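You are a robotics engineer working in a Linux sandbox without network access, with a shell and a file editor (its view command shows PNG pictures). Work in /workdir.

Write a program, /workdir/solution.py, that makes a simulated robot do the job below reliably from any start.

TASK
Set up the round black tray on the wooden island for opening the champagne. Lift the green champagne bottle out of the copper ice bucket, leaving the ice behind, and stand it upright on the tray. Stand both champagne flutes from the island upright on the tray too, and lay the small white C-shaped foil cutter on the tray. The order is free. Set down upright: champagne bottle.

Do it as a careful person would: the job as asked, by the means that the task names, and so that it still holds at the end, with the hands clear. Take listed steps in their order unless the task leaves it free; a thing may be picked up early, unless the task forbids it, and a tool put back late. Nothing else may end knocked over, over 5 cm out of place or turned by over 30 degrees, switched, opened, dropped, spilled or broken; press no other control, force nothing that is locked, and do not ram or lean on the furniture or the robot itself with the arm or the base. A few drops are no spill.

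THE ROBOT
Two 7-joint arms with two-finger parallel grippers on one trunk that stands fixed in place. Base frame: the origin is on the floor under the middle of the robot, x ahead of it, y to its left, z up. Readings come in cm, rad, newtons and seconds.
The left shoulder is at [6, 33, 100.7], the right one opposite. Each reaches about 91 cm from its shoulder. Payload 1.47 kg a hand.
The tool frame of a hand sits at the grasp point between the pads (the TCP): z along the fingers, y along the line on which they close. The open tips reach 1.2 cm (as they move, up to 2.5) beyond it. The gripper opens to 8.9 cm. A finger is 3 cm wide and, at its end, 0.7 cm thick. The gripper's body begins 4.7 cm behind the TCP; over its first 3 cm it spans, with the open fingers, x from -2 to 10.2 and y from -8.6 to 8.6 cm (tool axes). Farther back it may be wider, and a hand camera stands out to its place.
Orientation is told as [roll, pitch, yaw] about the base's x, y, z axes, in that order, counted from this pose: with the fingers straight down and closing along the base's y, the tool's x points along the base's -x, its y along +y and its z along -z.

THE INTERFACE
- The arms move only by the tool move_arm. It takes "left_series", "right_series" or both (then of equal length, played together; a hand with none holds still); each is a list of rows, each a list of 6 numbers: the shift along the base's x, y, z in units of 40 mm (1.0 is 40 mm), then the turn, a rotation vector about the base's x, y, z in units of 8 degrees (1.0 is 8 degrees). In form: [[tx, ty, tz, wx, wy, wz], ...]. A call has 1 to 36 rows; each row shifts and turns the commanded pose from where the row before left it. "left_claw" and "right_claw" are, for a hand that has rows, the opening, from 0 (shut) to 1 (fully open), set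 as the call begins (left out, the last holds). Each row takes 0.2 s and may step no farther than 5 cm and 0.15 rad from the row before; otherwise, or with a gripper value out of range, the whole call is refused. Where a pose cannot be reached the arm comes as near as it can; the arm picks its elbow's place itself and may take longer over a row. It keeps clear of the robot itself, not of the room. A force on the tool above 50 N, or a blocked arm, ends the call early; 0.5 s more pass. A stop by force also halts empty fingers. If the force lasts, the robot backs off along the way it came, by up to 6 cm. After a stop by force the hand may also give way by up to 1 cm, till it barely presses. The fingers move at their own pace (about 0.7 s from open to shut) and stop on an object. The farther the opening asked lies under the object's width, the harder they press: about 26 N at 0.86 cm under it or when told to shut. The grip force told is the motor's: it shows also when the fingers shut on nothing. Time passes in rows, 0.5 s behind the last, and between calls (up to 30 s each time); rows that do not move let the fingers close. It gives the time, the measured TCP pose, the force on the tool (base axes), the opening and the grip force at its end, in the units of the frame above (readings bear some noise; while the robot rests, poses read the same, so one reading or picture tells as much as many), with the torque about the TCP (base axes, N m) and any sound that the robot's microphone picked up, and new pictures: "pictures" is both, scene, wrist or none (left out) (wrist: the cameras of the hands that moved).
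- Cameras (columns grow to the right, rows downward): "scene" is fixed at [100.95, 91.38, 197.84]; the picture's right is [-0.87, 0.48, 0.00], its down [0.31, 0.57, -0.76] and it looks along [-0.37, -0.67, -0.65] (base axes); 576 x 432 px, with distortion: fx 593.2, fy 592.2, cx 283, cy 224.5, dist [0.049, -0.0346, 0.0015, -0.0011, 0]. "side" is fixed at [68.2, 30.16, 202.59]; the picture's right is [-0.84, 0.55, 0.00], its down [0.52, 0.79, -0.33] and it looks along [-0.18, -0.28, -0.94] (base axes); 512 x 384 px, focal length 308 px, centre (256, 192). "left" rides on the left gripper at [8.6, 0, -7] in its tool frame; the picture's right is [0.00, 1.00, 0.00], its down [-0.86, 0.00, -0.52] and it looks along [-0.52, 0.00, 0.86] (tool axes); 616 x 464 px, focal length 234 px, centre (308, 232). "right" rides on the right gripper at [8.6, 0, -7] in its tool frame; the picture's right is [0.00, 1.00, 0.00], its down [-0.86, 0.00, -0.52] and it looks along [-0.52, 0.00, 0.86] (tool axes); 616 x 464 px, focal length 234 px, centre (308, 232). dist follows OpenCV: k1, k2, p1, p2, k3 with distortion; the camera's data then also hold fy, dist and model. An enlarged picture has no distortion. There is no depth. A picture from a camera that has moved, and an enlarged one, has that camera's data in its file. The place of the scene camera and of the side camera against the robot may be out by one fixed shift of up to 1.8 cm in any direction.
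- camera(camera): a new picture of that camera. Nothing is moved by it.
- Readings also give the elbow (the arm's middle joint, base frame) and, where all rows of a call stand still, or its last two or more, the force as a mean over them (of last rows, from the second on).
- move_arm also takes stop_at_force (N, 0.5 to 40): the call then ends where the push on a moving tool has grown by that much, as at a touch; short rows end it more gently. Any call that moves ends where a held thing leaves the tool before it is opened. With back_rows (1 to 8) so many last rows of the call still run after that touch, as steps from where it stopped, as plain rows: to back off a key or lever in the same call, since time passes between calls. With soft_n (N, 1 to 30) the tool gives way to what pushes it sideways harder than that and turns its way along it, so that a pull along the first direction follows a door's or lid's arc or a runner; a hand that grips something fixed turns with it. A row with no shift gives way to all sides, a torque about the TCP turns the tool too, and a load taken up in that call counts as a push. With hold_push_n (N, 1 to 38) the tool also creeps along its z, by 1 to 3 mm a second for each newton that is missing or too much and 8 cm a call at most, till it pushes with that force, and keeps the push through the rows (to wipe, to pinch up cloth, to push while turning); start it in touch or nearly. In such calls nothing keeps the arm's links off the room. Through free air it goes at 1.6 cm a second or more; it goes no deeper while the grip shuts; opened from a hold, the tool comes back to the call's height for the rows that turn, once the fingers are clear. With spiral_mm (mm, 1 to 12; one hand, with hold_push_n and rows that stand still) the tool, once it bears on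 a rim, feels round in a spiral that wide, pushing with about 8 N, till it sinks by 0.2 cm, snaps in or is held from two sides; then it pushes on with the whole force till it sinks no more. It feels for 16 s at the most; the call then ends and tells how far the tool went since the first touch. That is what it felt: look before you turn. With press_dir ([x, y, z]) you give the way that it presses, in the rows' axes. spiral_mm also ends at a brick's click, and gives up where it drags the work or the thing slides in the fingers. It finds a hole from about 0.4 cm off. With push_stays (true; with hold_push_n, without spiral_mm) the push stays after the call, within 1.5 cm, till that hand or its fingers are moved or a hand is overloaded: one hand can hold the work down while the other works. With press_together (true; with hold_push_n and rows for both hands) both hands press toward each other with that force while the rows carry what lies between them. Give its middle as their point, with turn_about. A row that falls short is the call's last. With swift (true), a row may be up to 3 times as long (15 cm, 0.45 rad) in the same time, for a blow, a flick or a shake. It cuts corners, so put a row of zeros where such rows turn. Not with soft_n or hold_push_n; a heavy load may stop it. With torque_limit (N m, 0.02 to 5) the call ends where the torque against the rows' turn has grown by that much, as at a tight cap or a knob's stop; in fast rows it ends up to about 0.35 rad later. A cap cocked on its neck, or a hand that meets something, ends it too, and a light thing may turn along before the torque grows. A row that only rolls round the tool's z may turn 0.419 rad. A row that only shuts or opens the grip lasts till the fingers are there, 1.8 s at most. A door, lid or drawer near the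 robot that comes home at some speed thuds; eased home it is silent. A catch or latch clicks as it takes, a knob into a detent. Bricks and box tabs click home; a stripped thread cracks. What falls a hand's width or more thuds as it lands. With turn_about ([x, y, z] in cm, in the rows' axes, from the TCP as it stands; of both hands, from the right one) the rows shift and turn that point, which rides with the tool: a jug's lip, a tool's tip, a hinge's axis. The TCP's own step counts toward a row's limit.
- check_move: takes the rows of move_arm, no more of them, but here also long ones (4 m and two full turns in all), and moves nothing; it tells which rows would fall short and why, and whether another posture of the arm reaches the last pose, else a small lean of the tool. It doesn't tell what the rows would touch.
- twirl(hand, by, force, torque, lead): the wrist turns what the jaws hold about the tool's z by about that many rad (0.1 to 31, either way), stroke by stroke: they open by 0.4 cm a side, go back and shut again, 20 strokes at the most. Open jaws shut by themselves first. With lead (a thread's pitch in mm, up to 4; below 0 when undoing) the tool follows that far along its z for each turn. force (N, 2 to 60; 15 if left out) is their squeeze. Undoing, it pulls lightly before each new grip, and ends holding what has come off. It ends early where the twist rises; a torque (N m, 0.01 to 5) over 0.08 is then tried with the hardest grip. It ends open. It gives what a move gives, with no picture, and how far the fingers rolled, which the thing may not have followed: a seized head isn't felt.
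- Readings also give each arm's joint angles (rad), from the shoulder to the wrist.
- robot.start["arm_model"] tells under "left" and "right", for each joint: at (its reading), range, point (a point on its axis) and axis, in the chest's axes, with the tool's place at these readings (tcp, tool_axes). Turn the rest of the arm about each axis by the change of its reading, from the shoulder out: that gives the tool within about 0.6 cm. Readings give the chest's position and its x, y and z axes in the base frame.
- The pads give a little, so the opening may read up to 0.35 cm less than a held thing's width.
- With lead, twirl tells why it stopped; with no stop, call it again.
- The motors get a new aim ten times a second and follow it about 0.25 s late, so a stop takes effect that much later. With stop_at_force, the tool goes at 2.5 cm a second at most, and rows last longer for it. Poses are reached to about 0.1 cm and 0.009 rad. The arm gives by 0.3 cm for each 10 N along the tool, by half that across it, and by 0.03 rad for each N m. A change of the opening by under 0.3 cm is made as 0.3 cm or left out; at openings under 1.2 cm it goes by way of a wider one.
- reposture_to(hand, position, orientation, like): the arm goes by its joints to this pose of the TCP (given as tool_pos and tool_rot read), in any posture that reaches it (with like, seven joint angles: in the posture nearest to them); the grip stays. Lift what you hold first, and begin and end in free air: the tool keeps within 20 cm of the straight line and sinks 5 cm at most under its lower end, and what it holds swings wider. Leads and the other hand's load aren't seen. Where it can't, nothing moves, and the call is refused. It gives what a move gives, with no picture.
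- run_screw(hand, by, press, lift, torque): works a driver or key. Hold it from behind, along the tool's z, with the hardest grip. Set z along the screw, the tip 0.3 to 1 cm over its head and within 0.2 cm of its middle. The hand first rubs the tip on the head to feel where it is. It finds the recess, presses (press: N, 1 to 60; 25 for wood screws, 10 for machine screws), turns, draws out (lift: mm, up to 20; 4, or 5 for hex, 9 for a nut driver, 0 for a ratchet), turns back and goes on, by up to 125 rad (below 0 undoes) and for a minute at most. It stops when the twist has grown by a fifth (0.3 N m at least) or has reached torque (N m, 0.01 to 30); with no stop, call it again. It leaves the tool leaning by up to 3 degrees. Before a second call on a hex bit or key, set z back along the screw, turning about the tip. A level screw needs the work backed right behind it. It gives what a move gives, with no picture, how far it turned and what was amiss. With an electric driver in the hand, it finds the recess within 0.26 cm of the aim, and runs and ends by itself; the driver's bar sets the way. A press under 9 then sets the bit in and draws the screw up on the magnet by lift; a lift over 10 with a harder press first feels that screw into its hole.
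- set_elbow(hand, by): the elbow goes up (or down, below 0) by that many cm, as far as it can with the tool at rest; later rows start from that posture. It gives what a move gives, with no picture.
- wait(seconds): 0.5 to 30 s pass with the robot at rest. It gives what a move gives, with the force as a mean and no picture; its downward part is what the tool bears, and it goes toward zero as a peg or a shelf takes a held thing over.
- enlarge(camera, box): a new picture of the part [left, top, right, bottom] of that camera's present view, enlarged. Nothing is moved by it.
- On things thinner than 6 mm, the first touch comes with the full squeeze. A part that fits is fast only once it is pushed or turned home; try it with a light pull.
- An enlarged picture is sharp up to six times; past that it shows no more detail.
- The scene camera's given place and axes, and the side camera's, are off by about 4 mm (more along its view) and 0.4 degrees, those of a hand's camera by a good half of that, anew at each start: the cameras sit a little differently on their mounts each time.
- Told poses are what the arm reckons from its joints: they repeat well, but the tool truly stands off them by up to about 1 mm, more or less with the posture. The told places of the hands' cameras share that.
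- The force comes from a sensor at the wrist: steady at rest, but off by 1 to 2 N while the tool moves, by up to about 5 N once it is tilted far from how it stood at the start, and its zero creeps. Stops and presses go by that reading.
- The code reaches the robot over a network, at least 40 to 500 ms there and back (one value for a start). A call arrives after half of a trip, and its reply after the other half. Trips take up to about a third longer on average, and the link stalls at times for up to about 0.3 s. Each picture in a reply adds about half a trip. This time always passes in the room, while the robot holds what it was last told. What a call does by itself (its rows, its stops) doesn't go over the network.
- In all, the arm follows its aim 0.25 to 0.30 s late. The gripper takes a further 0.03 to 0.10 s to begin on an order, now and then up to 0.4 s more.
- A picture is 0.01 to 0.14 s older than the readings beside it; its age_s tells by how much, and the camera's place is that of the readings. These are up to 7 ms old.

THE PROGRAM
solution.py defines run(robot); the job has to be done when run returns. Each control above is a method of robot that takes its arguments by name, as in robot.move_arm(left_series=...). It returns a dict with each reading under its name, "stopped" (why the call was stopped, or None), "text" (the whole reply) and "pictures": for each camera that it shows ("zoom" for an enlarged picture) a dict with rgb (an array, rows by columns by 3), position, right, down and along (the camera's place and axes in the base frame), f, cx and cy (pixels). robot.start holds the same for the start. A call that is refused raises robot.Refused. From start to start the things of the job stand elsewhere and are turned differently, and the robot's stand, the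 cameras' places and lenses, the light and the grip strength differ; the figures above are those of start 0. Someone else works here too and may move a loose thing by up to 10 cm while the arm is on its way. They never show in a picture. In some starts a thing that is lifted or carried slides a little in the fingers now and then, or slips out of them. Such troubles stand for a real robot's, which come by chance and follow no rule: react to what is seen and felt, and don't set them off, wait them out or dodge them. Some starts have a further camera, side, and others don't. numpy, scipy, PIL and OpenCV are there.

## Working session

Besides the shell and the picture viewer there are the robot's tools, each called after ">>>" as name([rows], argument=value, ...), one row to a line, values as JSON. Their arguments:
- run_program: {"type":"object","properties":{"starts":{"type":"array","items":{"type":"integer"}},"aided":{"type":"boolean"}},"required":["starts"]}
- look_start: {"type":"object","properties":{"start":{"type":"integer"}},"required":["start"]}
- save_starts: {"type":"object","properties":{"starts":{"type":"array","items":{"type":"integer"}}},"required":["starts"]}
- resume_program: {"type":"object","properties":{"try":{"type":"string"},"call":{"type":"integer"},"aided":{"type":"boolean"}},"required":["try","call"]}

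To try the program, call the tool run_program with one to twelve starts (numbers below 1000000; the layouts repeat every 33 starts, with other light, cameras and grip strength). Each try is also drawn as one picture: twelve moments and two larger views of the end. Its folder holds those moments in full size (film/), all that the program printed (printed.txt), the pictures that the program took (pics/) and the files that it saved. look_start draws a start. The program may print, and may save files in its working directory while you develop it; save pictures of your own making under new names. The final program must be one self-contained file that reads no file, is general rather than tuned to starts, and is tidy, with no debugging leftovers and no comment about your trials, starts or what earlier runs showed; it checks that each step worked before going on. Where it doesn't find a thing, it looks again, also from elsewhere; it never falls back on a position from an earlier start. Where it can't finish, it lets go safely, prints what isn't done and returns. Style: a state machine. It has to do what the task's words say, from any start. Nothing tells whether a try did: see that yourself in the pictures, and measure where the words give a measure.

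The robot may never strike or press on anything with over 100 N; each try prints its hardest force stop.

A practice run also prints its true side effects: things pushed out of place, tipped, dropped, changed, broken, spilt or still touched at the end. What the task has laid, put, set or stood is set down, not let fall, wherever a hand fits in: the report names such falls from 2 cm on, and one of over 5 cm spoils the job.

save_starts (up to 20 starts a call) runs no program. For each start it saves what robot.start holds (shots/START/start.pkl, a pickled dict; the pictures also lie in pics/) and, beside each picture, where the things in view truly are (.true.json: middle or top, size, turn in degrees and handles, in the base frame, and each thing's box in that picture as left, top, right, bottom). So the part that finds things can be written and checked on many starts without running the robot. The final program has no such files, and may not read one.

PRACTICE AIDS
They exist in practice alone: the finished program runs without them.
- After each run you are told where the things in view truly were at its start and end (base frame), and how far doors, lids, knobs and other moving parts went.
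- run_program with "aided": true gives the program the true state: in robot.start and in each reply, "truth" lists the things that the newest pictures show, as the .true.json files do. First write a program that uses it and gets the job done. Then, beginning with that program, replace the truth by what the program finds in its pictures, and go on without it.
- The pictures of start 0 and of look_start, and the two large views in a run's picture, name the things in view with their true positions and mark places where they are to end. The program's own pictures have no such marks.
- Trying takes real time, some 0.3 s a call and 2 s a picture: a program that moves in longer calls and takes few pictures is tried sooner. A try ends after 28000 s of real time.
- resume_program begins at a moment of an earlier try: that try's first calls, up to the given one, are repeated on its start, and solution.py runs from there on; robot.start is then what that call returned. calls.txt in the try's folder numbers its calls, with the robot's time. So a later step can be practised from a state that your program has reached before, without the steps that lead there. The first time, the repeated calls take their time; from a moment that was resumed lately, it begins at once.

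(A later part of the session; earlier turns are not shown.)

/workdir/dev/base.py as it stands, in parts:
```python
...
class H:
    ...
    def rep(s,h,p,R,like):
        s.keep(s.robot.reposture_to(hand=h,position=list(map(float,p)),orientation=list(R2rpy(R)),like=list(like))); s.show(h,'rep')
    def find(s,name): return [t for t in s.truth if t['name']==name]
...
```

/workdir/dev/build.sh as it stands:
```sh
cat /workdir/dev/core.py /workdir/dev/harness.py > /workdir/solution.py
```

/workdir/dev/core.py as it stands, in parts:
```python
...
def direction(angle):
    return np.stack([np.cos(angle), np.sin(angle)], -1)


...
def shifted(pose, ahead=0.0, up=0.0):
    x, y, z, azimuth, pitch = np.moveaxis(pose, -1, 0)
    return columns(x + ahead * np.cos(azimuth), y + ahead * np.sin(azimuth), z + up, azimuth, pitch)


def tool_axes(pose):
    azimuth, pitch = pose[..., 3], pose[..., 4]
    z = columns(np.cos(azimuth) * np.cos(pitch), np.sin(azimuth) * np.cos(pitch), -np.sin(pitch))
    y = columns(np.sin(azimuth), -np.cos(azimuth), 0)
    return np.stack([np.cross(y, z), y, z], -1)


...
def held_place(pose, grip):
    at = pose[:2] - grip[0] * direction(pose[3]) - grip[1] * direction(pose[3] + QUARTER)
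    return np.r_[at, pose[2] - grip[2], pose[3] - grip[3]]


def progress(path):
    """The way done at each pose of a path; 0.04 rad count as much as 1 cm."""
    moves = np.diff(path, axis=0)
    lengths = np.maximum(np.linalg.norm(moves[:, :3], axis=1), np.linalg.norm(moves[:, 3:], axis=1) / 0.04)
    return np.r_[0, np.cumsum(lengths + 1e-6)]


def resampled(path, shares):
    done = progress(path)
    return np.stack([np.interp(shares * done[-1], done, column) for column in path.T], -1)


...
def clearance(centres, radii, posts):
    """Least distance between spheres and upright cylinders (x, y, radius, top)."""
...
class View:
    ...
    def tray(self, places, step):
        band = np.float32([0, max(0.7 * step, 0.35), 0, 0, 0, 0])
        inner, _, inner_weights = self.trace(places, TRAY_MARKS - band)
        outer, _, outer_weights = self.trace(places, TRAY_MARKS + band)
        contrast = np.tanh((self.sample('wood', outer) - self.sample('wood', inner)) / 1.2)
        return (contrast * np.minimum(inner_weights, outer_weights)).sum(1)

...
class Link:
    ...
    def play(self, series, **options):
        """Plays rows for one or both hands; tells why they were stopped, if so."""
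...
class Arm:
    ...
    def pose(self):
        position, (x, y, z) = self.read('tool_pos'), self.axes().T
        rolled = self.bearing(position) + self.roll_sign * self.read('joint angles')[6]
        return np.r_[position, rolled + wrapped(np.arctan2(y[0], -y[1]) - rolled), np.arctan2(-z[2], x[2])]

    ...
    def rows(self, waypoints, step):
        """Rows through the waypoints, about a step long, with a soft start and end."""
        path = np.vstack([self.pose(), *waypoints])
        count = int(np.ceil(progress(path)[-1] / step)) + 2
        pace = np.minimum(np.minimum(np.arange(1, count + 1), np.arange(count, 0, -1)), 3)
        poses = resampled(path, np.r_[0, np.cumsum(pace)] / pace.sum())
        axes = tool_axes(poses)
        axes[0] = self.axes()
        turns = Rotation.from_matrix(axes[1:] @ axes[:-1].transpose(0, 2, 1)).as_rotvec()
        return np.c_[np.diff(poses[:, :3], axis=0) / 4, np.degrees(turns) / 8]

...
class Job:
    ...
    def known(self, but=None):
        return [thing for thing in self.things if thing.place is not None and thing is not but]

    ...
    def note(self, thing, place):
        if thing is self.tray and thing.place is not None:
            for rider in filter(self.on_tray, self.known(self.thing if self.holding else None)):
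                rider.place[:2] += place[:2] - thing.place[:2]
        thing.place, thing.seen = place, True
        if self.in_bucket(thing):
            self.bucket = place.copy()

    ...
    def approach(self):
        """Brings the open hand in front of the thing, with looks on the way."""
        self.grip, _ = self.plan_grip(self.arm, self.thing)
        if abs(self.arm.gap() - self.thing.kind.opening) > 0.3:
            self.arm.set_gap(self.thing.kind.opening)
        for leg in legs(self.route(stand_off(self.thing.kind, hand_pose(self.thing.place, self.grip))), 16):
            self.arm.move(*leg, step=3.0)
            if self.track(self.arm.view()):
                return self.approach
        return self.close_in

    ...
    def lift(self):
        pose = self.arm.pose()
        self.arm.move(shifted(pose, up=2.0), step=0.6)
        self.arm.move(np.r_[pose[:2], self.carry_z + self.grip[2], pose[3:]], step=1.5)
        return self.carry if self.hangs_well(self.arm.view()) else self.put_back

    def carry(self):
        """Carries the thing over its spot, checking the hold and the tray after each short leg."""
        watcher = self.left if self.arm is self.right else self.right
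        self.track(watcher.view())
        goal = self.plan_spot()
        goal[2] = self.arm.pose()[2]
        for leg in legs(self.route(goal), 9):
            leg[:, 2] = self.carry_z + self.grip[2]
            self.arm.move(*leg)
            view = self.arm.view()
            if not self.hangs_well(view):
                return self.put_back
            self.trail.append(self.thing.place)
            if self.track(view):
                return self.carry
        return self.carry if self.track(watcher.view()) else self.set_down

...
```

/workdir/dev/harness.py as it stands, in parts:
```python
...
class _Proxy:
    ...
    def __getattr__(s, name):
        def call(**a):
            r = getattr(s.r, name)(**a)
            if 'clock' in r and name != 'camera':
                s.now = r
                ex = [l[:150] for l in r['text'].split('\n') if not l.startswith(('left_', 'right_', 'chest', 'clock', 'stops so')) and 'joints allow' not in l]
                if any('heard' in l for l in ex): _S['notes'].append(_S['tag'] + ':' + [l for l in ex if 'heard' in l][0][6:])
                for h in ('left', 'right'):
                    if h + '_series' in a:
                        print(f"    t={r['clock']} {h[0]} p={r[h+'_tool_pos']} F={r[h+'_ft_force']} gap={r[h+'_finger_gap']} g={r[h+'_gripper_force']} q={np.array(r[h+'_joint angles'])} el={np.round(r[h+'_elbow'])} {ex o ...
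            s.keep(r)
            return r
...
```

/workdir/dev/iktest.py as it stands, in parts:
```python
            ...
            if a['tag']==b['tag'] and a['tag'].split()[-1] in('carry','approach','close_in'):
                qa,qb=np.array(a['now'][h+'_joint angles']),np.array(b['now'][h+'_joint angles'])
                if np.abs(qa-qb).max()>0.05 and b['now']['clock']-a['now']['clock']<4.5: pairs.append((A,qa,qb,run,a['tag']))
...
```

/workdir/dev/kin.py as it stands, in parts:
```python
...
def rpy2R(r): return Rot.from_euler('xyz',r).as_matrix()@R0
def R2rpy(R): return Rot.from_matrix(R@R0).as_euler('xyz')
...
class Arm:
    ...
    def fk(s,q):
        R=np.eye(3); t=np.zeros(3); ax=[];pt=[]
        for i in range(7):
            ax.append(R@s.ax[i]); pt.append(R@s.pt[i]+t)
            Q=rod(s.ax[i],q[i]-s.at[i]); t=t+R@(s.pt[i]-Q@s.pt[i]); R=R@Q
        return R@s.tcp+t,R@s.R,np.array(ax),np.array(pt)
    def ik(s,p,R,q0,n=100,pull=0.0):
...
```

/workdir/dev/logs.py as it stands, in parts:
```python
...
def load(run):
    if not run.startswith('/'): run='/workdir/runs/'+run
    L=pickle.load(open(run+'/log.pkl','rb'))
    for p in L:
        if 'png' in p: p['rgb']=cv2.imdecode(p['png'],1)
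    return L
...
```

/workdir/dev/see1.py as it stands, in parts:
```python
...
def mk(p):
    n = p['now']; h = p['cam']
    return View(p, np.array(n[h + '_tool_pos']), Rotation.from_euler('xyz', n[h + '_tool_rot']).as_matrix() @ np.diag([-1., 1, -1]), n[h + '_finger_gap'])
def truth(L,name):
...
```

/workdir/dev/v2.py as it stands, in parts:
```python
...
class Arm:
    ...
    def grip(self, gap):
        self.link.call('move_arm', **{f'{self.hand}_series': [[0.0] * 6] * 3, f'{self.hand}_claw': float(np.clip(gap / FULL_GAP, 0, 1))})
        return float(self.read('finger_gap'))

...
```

```bash
cd /workdir && ls shots/0 shots/0/pics; python3 - <<'E'
import json,glob,pickle,numpy as np
f=glob.glob('shots/0/pics/*scene*.true.json')[0]
d=json.load(open(f)); print(type(d)); 
for t in (d if isinstance(d,list) else d['things']): print({k:v for k,v in t.items() if k!='box'})
for S in range(33):
    s=pickle.load(open(f'shots/{S}/start.pkl','rb'))
    assert np.allclose(s['chest axes'],np.eye(3),atol=2e-3),s['chest axes']
    names=set()
    T={}
    for f in glob.glob(f'shots/{S}/pics/*.true.json'):
        d=json.load(open(f))
        for t in (d if isinstance(d,list) else d['things']): T[(t['name'],tuple(t['centre']))]=t
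    print(S,s['chest position'],[(k[0].split()[-1][:3],round(k[1][0]),round(k[1][1])) for k in T if k[0] in('champagne flute','round tray','foil cutter','champagne bottle')])
E
```

```text
shots/0:
pics
start.pkl

shots/0/pics:
000_left.json
000_left.png
000_left.true.json
000_right.json
000_right.png
000_right.true.json
000_scene.json
000_scene.png
000_scene.true.json
000_side.json
000_side.png
000_side.true.json
<class 'dict'>
{'name': 'champagne bottle', 'centre': [62.1, -34.0, 112.0], 'size': [8.8, 8.8, 30.0], 'yaw': 90.0, 'tilt': 0, 'foot_top_z': [97.0, 127.0]}
{'name': 'round tray', 'centre': [74.0, 5.0, 89.2], 'size': [35.0, 35.0, 2.4], 'yaw': 90.0, 'tilt': 0, 'foot_top_z': [88.0, 90.4]}
{'name': 'foil cutter', 'centre': [54.8, 19.3, 88.6], 'size': [5.6, 3.5, 1.1], 'yaw': 90.0, 'tilt': 0, 'foot_top_z': [88.0, 89.1]}
{'name': 'champagne flute', 'centre': [56.0, 39.0, 102.3], 'size': [7.4, 7.4, 28.6], 'yaw': -168.0, 'tilt': 0, 'foot_top_z': [88.0, 116.6]}
{'name': 'champagne flute', 'centre': [75.4, 37.4, 102.3], 'size': [7.4, 7.4, 28.6], 'yaw': -120.0, 'tilt': 0, 'foot_top_z': [88.0, 116.6]}
{'name': 'foil hood', 'centre': [62.6, -33.9, 127.3], 'size': [4.0, 4.8, 4.3], 'yaw': 90.0, 'tilt': 0, 'foot_top_z': [125.1, 129.4]}
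{'name': 'right bucket ring handle', 'centre': [63.0, -22.2, 103.3], 'handles': [[63.0, -22.2, 99.9]], 'moves': 'turns', 'axis': [1.0, -0.07, 0.0], 'pivot': [63.0, -22.2, 106.7], 'now': 0.1, 'shut_open': [0.0, 150.0]}
{'name': 'ice cube', 'centre': [56.0, -34.1, 93.6], 'size': [3.6, 3.5, 3.5], 'yaw': 99.0, 'tilt': 90, 'foot_top_z': [91.9, 95.4]}
{'name': 'foil cutter jaw', 'centre': [57.8, 18.9, 88.6], 'moves': 'turns', 'axis': [0.0, 0.0, 1.0], 'pivot': [56.0, 17.1, 88.5], 'now': -0.0, 'shut_open': [0.0, 22.0]}
{'name': 'copper ice bucket', 'centre': [62.2, -34.3, 99.3], 'size': [26.1, 22.4, 22.5], 'yaw': 86.0, 'tilt': 0, 'foot_top_z': [88.0, 110.5]}
{'name': 'ice cube', 'centre': [57.1, -37.7, 94.8], 'size': [3.6, 3.6, 4.3], 'yaw': -170.0, 'tilt': 0, 'foot_top_z': [92.7, 97.0]}
0 [-0.0, -0.01, 100.68] [('bot', 62, -34), ('tra', 74, 5), ('cut', 55, 19), ('flu', 56, 39), ('flu', 75, 37)]
1 [0.01, -0.02, 100.71] [('bot', 57, -39), ('tra', 69, 0), ('cut', 54, 24), ('flu', 55, 41), ('flu', 88, 38)]
2 [0.01, -0.01, 100.69] [('bot', 57, -39), ('tra', 69, 0), ('cut', 47, 24), ('flu', 76, 34), ('flu', 65, 41)]
3 [0.01, -0.0, 100.71] [('bot', 57, -44), ('tra', 69, -5), ('cut', 61, 31), ('flu', 59, 21), ('flu', 76, 26)]
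4 [0.01, 0.03, 100.69] [('bot', 57, -39), ('tra', 69, 0), ('cut', 47, 6), ('flu', 53, 34), ('flu', 67, 24)]
5 [-0.01, -0.0, 100.71] [('bot', 57, -44), ('tra', 69, -5), ('cut', 50, 9), ('flu', 51, 35), ('flu', 67, 34)]
6 [-0.01, 0.0, 100.7] [('bot', 57, -39), ('tra', 69, 0), ('cut', 51, 37), ('flu', 64, 39), ('flu', 78, 31)]
7 [-0.0, 0.01, 100.69] [('bot', 52, -39), ('tra', 64, 0), ('cut', 43, 30), ('flu', 57, 26), ('flu', 77, 32)]
8 [-0.02, 0.0, 100.7] [('bot', 62, -39), ('tra', 74, 0), ('cut', 53, 25), ('flu', 61, 41), ('flu', 84, 28)]
9 [-0.0, 0.0, 100.71] [('bot', 57, -44), ('tra', 69, -5), ('cut', 62, 28), ('flu', 51, 23), ('flu', 73, 34)]
10 [-0.0, -0.01, 100.7] [('bot', 52, -44), ('tra', 64, -5), ('cut', 56, 22), ('flu', 57, 32), ('flu', 90, 16)]
11 [0.01, -0.0, 100.72] [('bot', 37, -59), ('tra', 49, -20), ('cut', 34, 2), ('flu', 32, 17), ('flu', 70, 15)]
12 [0.0, 0.0, 100.69] [('bot', 57, -44), ('tra', 69, -5), ('cut', 48, 9), ('flu', 67, 34), ('flu', 95, 25)]
13 [-0.01, -0.01, 100.7] [('bot', 62, -34), ('tra', 74, 5), ('cut', 57, 27), ('flu', 54, 35), ('flu', 72, 45)]
14 [0.01, -0.0, 100.7] [('bot', 57, -49), ('tra', 69, -10), ('cut', 47, 26), ('flu', 74, 32), ('flu', 60, 17)]
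15 [-0.02, -0.01, 100.7] [('bot', 42, -54), ('tra', 54, -15), ('cut', 34, 9), ('flu', 64, 23), ('flu', 79, 17)]
16 [0.01, 0.0, 100.7] [('bot', 57, -39), ('tra', 69, 0), ('cut', 47, 10), ('flu', 55, 40), ('flu', 90, 36)]
17 [-0.02, -0.02, 100.71] [('bot', 57, -34), ('tra', 69, 5), ('cut', 59, 41), ('flu', 54, 30), ('flu', 67, 45)]
18 [-0.0, 0.01, 100.68] [('bot', 52, -39), ('tra', 64, 0), ('cut', 44, 37), ('flu', 54, 33), ('flu', 90, 21)]
19 [-0.0, -0.01, 100.71] [('bot', 57, -44), ('tra', 69, -5), ('cut', 59, 21), ('flu', 69, 33), ('flu', 74, 18)]
20 [-0.02, 0.01, 100.71] [('bot', 62, -44), ('tra', 74, -5), ('cut', 57, 35), ('flu', 65, 20), ('flu', 81, 35)]
21 [0.0, 0.01, 100.69] [('bot', 62, -39), ('tra', 74, 0), ('cut', 53, 24), ('flu', 61, 35), ('flu', 73, 36)]
22 [0.0, -0.01, 100.72] [('bot', 57, -34), ('tra', 69, 5), ('cut', 48, 30), ('flu', 61, 36), ('flu', 87, 39)]
23 [-0.0, -0.0, 100.69] [('bot', 37, -49), ('tra', 49, -10), ('cut', 27, -2), ('flu', 33, 18), ('flu', 75, 14)]
24 [-0.01, 0.0, 100.69] [('bot', 57, -39), ('tra', 69, 0), ('cut', 53, 36), ('flu', 64, 31), ('flu', 80, 34)]
25 [-0.02, 0.0, 100.69] [('bot', 57, -39), ('tra', 69, 0), ('cut', 63, 29), ('flu', 58, 39), ('flu', 80, 29)]
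26 [0.01, -0.0, 100.7] [('bot', 52, -39), ('tra', 64, 0), ('cut', 43, 27), ('flu', 45, 37), ('flu', 67, 31)]
27 [0.0, 0.01, 100.72] [('bot', 57, -34), ('tra', 69, 5), ('cut', 56, 30), ('flu', 60, 46), ('flu', 81, 43)]
28 [-0.0, 0.0, 100.71] [('bot', 52, -44), ('tra', 64, -5), ('cut', 66, 18), ('flu', 47, 25), ('flu', 73, 34)]
29 [-0.01, -0.02, 100.72] [('bot', 52, -39), ('tra', 64, 0), ('cut', 47, 27), ('flu', 49, 36), ('flu', 60, 27)]
30 [-0.01, -0.0, 100.69] [('bot', 62, -34), ('tra', 74, 5), ('cut', 55, 19), ('flu', 73, 36), ('flu', 85, 33)]
31 [-0.01, 0.01, 100.69] [('bot', 62, -44), ('tra', 74, -5), ('cut', 57, 18), ('flu', 72, 23), ('flu', 86, 34)]
32 [0.01, 0.01, 100.7] [('bot', 57, -34), ('tra', 69, 5), ('cut', 51, 40), ('flu', 49, 30), ('flu', 71, 30)]
```

```bash
cd /workdir && cp dev/core.py dev/core_a.py && cat > dev/fake.py <<'E'
"""kinematic stand-in for the robot, to test planning offline: python3 dev/fake.py core.py first last [jitter]"""
import sys,pickle,json,glob,importlib.util,time,io,contextlib,numpy as np
sys.path.insert(0,'/workdir/dev')
import kin
from kin import Rot
np.set_printoptions(precision=2,suppress=True,linewidth=200)
def module(path):
    sp=importlib.util.spec_from_file_location('m',path); m=importlib.util.module_from_spec(sp); sys.modules['m']=m; sp.loader.exec_module(m); return m
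def layout(S):
    T={}
    for f in glob.glob(f'/workdir/shots/{S}/pics/*.true.json'):
        for t in json.load(open(f))['things']: T[(t['name'],tuple(t['centre']))]=t
    g=lambda n:[np.r_[t['centre'][:2],t['foot_top_z'][0],np.radians(t['yaw'])*(n=='foil cutter')] for k,t in T.items() if k[0]==n]
    return g('round tray')[0],g('champagne bottle')+g('champagne flute')+g('foil cutter')
class Fake:
    class Refused(Exception): pass
    def __init__(s,S):
        s.start=dict(pickle.load(open(f'/workdir/shots/{S}/start.pkl','rb'))); s.now=dict(s.start)
        s.K={h:kin.Arm(s.start,h) for h in('left','right')}; s.q={h:s.K[h].at.copy() for h in s.K}; s.rec=[]; s.tag=''; s.job=None; s.rep=0
    def read(s):
        for h in s.K:
            P,R,_,pt=s.K[h].fk(s.q[h]); s.now[h+'_tool_pos']=P; s.now[h+'_tool_rot']=kin.R2rpy(R); s.now[h+'_joint angles']=s.q[h].copy(); s.now[h+'_elbow']=pt[3]
        return dict(s.now,stopped=None)
    def move_arm(s,**a):
        for h,K in s.K.items():
            if h+'_claw' in a: s.now[h+'_finger_gap']=8.9*a[h+'_claw']
            if h+'_series' not in a: continue
            q=s.q[h]; p,R,_,_=K.fk(q)
            for r in np.array(a[h+'_series']):
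                assert np.linalg.norm(r[:3])*4<=5 and np.radians(np.linalg.norm(r[3:])*8)<=0.15,r
                if not r.any(): continue
                for half in range(2):
                    p=p+2*r[:3]; R=Rot.from_rotvec(np.radians(4*r[3:])).as_matrix()@R
                    for it in range(10):
                        P,Q,ax,pt=K.fk(q); e=np.r_[(p-P)/50,Rot.from_matrix(R@Q.T).as_rotvec()]
                        if np.abs(e).max()<3e-4: break
                        J=np.vstack([np.cross(ax,P-pt).T/50,ax.T]); dq=J.T@np.linalg.solve(J@J.T+(1e-4+0.05*e@e*(it>2))*np.eye(6),e)
                        q=np.clip(q+dq*min(1,0.2/np.abs(dq).max()),K.rng[:,0],K.rng[:,1])
                s.record(h,q,np.linalg.norm(e)*50)
            s.q[h]=q
        return s.read()
    def record(s,h,q,miss):
        K=s.K[h]; P,Q,ax,pt=K.fk(q); j=s.job; m=sys.modules['m']; gap=s.now[h+'_finger_gap']
        pairs=[(gap/2+.3,.5,1.7),(gap/2+1.3,-3,2),(gap/2+2.7,-6.2,1.8),(2.5,-7.7,3.2),(1.5,-12,4.3)]
        H=np.array([(0,sd*y,z,r) for y,z,r in pairs for sd in(-1,1)]+[(-4.5,0,-10.8,3),(8.4,0,-7.5,2.8),(0,0,-17,4.5),(0,0,-21.5,4.5),(0,0,-26,4.8)])
        C=np.vstack([P+H[:,:3]@Q.T]+[pt[5]+k*(pt[3]-pt[5])+a*ax[3 if k>.6 else 5] for k in(0,.2,.45,.7,1) for a in(-4,4)]); rad=np.r_[H[:,3],np.full(10,5.)]
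        working=j.thing if j.arm.hand==h and s.tag in('close_in','grasp','lift','carry','set_down','put_back','release') else None
        posts=[(*t.place[:2],r,t.place[2]+z) for t in j.known(working) for r,z in t.kind.posts]+[(*s.bucket[:2],12.5,110.5)]
        room=m.clearance(C,rad,posts)
        load=50
        if j.holding and j.arm.hand==h and j.thing.kind.posts and s.tag=='carry':
            d=np.arange(0,j.grip[2]-3,3.5); load=m.clearance(P-d[:,None]*[0,0,1],np.full(len(d),j.thing.kind.foot),posts)
        E=np.array([pt[3]+a*ax[3] for a in(-9,0,9)]); shelf=min(np.hypot(max(0,e[0]-(s.tray[0]-72)),max(0,e[1]-(s.tray[1]-62))) for e in E)-6 if h=='right' else 50
        s.rec.append((s.tag,h,miss,abs(q[2]),abs(q[4]),np.minimum(q-K.rng[:,0],K.rng[:,1]-q)[[0,1,2,4,5,6]].min(),room,load,shelf,np.linalg.norm(pt[5]-pt[1]),q.copy(),P))
    def reposture_to(s,hand,position,orientation,like):
        K=s.K[hand]; q,_,_=K.ik(np.array(position),kin.rpy2R(orientation),like); s.rep+=1; t0=s.tag; s.tag='reposture'
        for t in np.linspace(0,1,20): s.record(hand,s.q[hand]+t*(q-s.q[hand]),0)
        s.q[hand]=q; s.tag=t0; return s.read()
def trial(m,S,seed=None,slides=0.0,verbose=False):
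    rb=Fake(S); tray,places=layout(S); rnd=np.random.default_rng(S+1000*(seed or 0))
    if seed:
        for p in places[1:]:
            for _ in range(50):
                c=p[:2]+rnd.uniform(0,10)*m.direction(rnd.uniform(0,7))
                if np.hypot(*(c-tray[:2]))>22.5 and all(o is p or np.hypot(*(c-o[:2]))>9 for o in places) and np.hypot(*(c-[6,33]))<90: p[:2]=c; break
        places[3][3]=rnd.uniform(-3,3)
    rb.tray,rb.bucket=tray,places[0].copy()
    class J(m.Job):
        def identify(s,views):
            if s.tray.place is None:
                s.note(s.tray,tray.copy())
                for t,p in zip(s.things,places): s.note(t,p.copy())
            return True
        def track(s,v): return False
        def measure(s,v): return True
        def measure_held_flute(s,v): return True
        def gripped(s): return True
        def hangs_well(s,v):
            s.thing.place=m.held_place(s.arm.pose(),s.grip); return not(s.thing.kind is m.FLUTE and rnd.random()<slides)
        def take_weight_off(s): pass
    m.Arm.view=lambda s:None
    def feel(s,up,force,step=0.3):
        d={-5.0:-3.0,2.8:1.2}.get(up,up+2.0); s.link.play({s.hand:s.rows([m.shifted(s.pose(),up=d)],1.0)}); return True
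    m.Arm.feel=feel
    job=rb.job=J(rb); state=job.unfold; troubles=[]; t0=time.process_time(); n=0
    with contextlib.redirect_stdout(io.StringIO()) as out:
        while state and n<300:
            rb.tag=state.__name__; n+=1
            if job.holding: rb.now[job.arm.hand+'_finger_gap']={'bottle':3.4,'flute':5.6}.get(job.thing.kind.name,1.3)
            try: state=state()
            except m.Stuck as e: troubles.append(rb.tag); state=job.recover
    R=[r for r in rb.rec if r[0]!='unfold']; A=np.array([r[2:10] for r in R]); late=np.array([i>150 for i in range(len(R))])
    w=lambda i,f:(lambda k:f'{A[k,i]:5.1f} {R[k][0][:5]:5}{R[k][1][0]}')(f(A[:,i]))
    line=f'{S:2} miss{w(0,np.argmax)} J3{w(1,np.argmax)} J5{w(2,np.argmax)} lim{A[late,3].min():4.1f} room{w(4,np.argmin)} load{A[:,5].min():4.1f} shelf{w(6,np.argmin)} span{A[:,7].max():5.1f} rows {len(R)} rep {rb.rep} {troubles[:3]} {"" if "set up" in out.getvalue() else "UNDONE"}'
    if verbose:
        for r in R[::verbose]: print(r[0],r[1][0],r[11],r[10],'miss %.1f room %.1f span %.1f'%(r[2],r[6],r[9]))
    return line,[A[:,0].max(),A[:,1].max(),A[:,2].max(),A[late,3].min(),A[:,4].min(),A[:,5].min(),A[:,6].min(),A[:,7].max(),len(troubles),rb.rep],job
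def one(a):
    m=module(a[0]); return trial(m,*a[1:])[:2]
if __name__=='__main__':
    from multiprocessing import Pool
    path=sys.argv[1]; seeds=eval(sys.argv[2]); slides=float(sys.argv[3]); quiet=len(sys.argv)>4
    with Pool(2) as P: res=P.map(one,[(path,S,sd,slides) for sd in seeds for S in range(33)])
    for l,v in res:
        if not quiet or v[0]>0.7 or v[4]<1.5 or v[5]<0.5 or v[6]<2 or v[8] or v[3]<0.15: print(l)
    V=np.array([v for l,v in res]); print('        miss J3 J5 lim room load shelf span troubles rep'); print('median',np.median(V,0)); print('min',V.min(0)); print('max',V.max(0)); print('with troubles',(V[:,8]>0).sum(),'of',len(V),'repostures',V[:,9].sum())
E
export OMP_NUM_THREADS=1 OPENBLAS_NUM_THREADS=1; time python3 dev/fake.py dev/core_a.py '[0]' 0
```

```text
multiprocessing.pool.RemoteTraceback: 
"""
Traceback (most recent call last):
  File "/workdir/dev/fake.py", line 99, in one
    m=module(a[0]); return trial(m,*a[1:])[:2]
                           ~~~~~^^^^^^^^^^
  File "/workdir/dev/fake.py", line 90, in trial
    try: state=state()
               ~~~~~^^
  File "/workdir/dev/core_a.py", line 713, in survey
    self.move_both([[arm.lookout(lookouts)] for arm in self.arms])
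    ~~~~~~~~~~~~~~^^^^^^^^^^^^^^^^^^^^^^^^^^^^^^^^^^^^^^^^^^^^^^^^
  File "/workdir/dev/core_a.py", line 666, in move_both
    self.link.play({arm.hand: arm.rows(path, 3.2) for arm, path in zip(self.arms, paths)})
    ~~~~~~~~~~~~~~^^^^^^^^^^^^^^^^^^^^^^^^^^^^^^^^^^^^^^^^^^^^^^^^^^^^^^^^^^^^^^^^^^^^^^^^
  File "/workdir/dev/core_a.py", line 373, in play
    self.now = self.robot.move_arm(**part, **options)
               ~~~~~~~~~~~~~~~~~~~^^^^^^^^^^^^^^^^^^^
  File "/workdir/dev/fake.py", line 30, in move_arm
    assert np.linalg.norm(r[:3])*4<=5 and np.radians(np.linalg.norm(r[3:])*8)<=0.15,r
           ^^^^^^^^^^^^^^^^^^^^^^^^^^^^^^^^^^^^^^^^^^^^^^^^^^^^^^^^^^^^^^^^^^^^^^^^
AssertionError: [-0.17  0.09 -0.07  2.46  0.16  0.  ]
"""

The above exception was the direct cause of the following exception:

Traceback (most recent call last):
  File "/workdir/dev/fake.py", line 103, in <module>
    with Pool(2) as P: res=P.map(one,[(path,S,sd,slides) for sd in seeds for S in range(33)])
                           ~~~~~^^^^^^^^^^^^^^^^^^^^^^^^^^^^^^^^^^^^^^^^^^^^^^^^^^^^^^^^^^^^^
AssertionError: [-0.17  0.09 -0.07  2.46  0.16  0.  ]

real	0m22.493s
user	0m38.766s
sys	0m5.180s
```

```bash
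cd /workdir && python3 - <<'E'
import re
s=open('dev/core_a.py').read()
old=s[s.index("        count = int(np.ceil(progress(path)[-1] / step)) + 2\n        pace"):s.index("        turns = Rotation.from_matrix(axes[1:]")]
new='''        askew = Rotation.from_matrix(self.axes() @ tool_axes(path[0]).T).as_rotvec()
        count = int(np.ceil((progress(path)[-1] + np.linalg.norm(askew) / 0.04) / step)) + 2
        pace = np.minimum(np.minimum(np.arange(1, count + 1), np.arange(count, 0, -1)), 3)
        shares = np.r_[0, np.cumsum(pace)] / pace.sum()
        poses = resampled(path, shares)
        axes = Rotation.from_rotvec(np.outer(1 - shares, askew)).as_matrix() @ tool_axes(poses)
'''
s=s.replace(old,new)
open('dev/core_a.py','w').write(s)
E
export OMP_NUM_THREADS=1 OPENBLAS_NUM_THREADS=1; time python3 dev/fake.py dev/core_a.py '[0]' 0
```

```text
 0 miss 54.7 surver J3  2.2 surver J5  3.1 surver lim 0.0 room  3.2 approl load 4.2 shelf  5.2 surver span 64.9 rows 765 rep 0 ['survey', 'survey', 'survey'] 
 1 miss  0.0 survel J3  1.8 relear J5  0.9 set_dl lim 0.9 room  3.2 approl load 4.2 shelf  5.8 surver span 62.0 rows 551 rep 0 [] 
 2 miss  0.0 survel J3  1.7 relear J5  1.0 set_dl lim 0.9 room  3.2 approl load 4.2 shelf  3.9 surver span 61.6 rows 541 rep 0 [] 
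 3 miss  0.0 carryl J3  0.8 closel J5  0.9 carryl lim 0.9 room  2.3 approl load 4.2 shelf 10.4 appror span 61.5 rows 534 rep 0 [] 
 4 miss  0.0 approl J3  1.7 relear J5  0.7 choosr lim 0.9 room  3.2 approl load 4.2 shelf  3.3 surver span 60.4 rows 524 rep 0 [] 
 5 miss  0.0 surver J3  0.7 approl J5  1.2 set_dl lim 0.9 room  3.2 approl load 4.2 shelf 16.5 surver span 61.5 rows 551 rep 0 [] 
 6 miss  0.0 approl J3  1.7 relear J5  0.7 set_dl lim 0.9 room  2.5 approl load 4.2 shelf  3.6 surver span 61.4 rows 544 rep 0 [] 
 7 miss  0.0 carryl J3  1.6 relear J5  1.1 set_dl lim 0.9 room  3.2 approl load 4.2 shelf  5.9 surver span 58.4 rows 532 rep 0 [] 
 8 miss  0.9 closel J3  3.1 closel J5  1.6 set_dl lim 0.0 room  3.5 approl load 4.2 shelf  6.5 surver span 63.2 rows 542 rep 0 [] 
 9 miss  3.4 releal J3  2.4 carryl J5  1.5 set_dl lim 0.0 room  2.4 approl load 4.2 shelf 16.6 choosr span 61.4 rows 535 rep 0 ['release'] 
10 miss  0.0 carryl J3  0.5 approl J5  0.8 set_dl lim 0.9 room  2.4 approl load 4.2 shelf 12.4 surver span 63.0 rows 525 rep 0 [] 
11 miss  0.0 approl J3  0.7 relear J5  1.5 closer lim 0.7 room  2.5 approl load 4.2 shelf 26.7 choosr span 60.9 rows 547 rep 0 [] 
12 miss119.2 survel J3  3.1 survel J5  3.1 survel lim 0.0 room  3.2 approl load 4.2 shelf 15.9 surver span 64.9 rows 827 rep 0 ['survey', 'survey', 'survey'] 
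13 miss 57.9 surver J3  3.0 survel J5  3.1 surver lim 0.0 room  2.5 approl load 4.2 shelf  5.5 surver span 64.9 rows 767 rep 0 ['survey', 'survey', 'survey'] 
14 miss119.2 survel J3  3.1 survel J5  3.1 survel lim 0.0 room  3.3 set_dl load 1.5 shelf 21.3 choosr span 64.9 rows 795 rep 0 ['carry', 'survey', 'survey'] 
15 miss  0.0 carryl J3  0.9 relear J5  1.7 closer lim 0.7 room  3.2 approl load 4.2 shelf 20.5 surver span 58.6 rows 563 rep 0 [] 
16 miss  0.0 set_dr J3  1.6 relear J5  1.2 choosr lim 0.9 room  3.2 approl load 4.2 shelf  0.8 surver span 62.1 rows 545 rep 0 [] 
17 miss  0.0 survel J3  2.0 relear J5  0.9 set_dl lim 0.9 room  1.9 relear load 4.2 shelf  4.2 surver span 59.4 rows 556 rep 0 [] 
18 miss  0.0 survel J3  1.6 relear J5  0.9 approl lim 0.9 room  3.2 approl load 4.2 shelf  6.5 surver span 62.2 rows 538 rep 0 [] 
19 miss  0.0 set_dr J3  0.9 releal J5  0.9 carryl lim 0.9 room  3.2 approl load 4.2 shelf 15.5 surver span 60.7 rows 528 rep 0 [] 
20 miss 56.0 surver J3  2.3 surver J5  3.1 relear lim 0.0 room  3.5 approl load 4.2 shelf 15.3 surver span 64.9 rows 786 rep 0 ['survey', 'survey', 'survey'] 
21 miss 55.0 surver J3  3.1 closel J5  3.1 closel lim 0.0 room  3.5 approl load 4.2 shelf  8.5 appror span 64.9 rows 748 rep 0 ['survey', 'survey', 'survey'] 
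22 miss 59.4 surver J3  2.3 surver J5  3.1 surver lim 0.0 room  3.2 approl load 4.2 shelf  3.8 appror span 64.9 rows 784 rep 0 ['survey', 'survey', 'survey'] 
23 miss  0.0 carryl J3  0.8 relear J5  1.2 closer lim 0.7 room  0.4 set_dl load 4.2 shelf 19.1 surver span 58.6 rows 558 rep 0 [] 
24 miss  0.0 carryl J3  1.7 relear J5  0.8 set_dl lim 0.9 room  2.4 approl load 4.2 shelf  3.5 surver span 61.5 rows 535 rep 0 [] 
25 miss  0.0 approl J3  1.8 relear J5  0.6 set_dl lim 0.9 room  2.5 approl load 4.2 shelf  5.9 surver span 61.4 rows 535 rep 0 [] 
26 miss  0.0 carryl J3  1.5 relear J5  0.9 choosr lim 0.9 room  2.4 approl load 4.2 shelf  2.6 surver span 60.1 rows 525 rep 0 [] 
27 miss  0.0 survel J3  2.0 carryr J5  1.0 set_dl lim 0.9 room  1.4 relear load 4.2 shelf -0.0 surver span 59.5 rows 544 rep 0 [] 
28 miss  0.0 survel J3  1.0 closel J5  1.1 set_dl lim 0.7 room  2.5 approl load 4.2 shelf 14.7 surver span 60.6 rows 536 rep 0 [] 
29 miss  0.0 set_dr J3  1.6 relear J5  0.5 closel lim 0.3 room  2.6 approl load 4.2 shelf  5.5 surver span 58.4 rows 551 rep 0 [] 
30 miss 54.1 surver J3  2.2 surver J5  3.1 surver lim 0.0 room  3.2 relear load 4.2 shelf  8.3 surver span 64.9 rows 755 rep 0 ['survey', 'survey', 'survey'] 
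31 miss 54.3 surver J3  3.1 survel J5  3.1 relear lim 0.0 room  3.1 approl load 2.1 shelf 15.5 surver span 64.9 rows 711 rep 0 ['carry', 'lift', 'survey'] 
32 miss  0.0 survel J3  2.0 carryr J5  0.9 set_dl lim 0.9 room  1.4 relear load 4.2 shelf -0.1 surver span 59.4 rows 528 rep 0 [] 
        miss J3 J5 lim room load shelf span troubles rep
median [ 0.03  1.72  1.07  0.86  3.19  4.19  6.48 61.53  0.    0.  ]
min [ 0.02  0.54  0.54  0.    0.43  1.55 -0.13 58.42  0.    0.  ]
max [119.19   3.05   3.05   0.93   3.55   4.2   26.72  64.89   9.     0.  ]
with troubles 10 of 33 repostures 0.0
real	0m47.800s
user	1m18.084s
sys	0m9.484s
```

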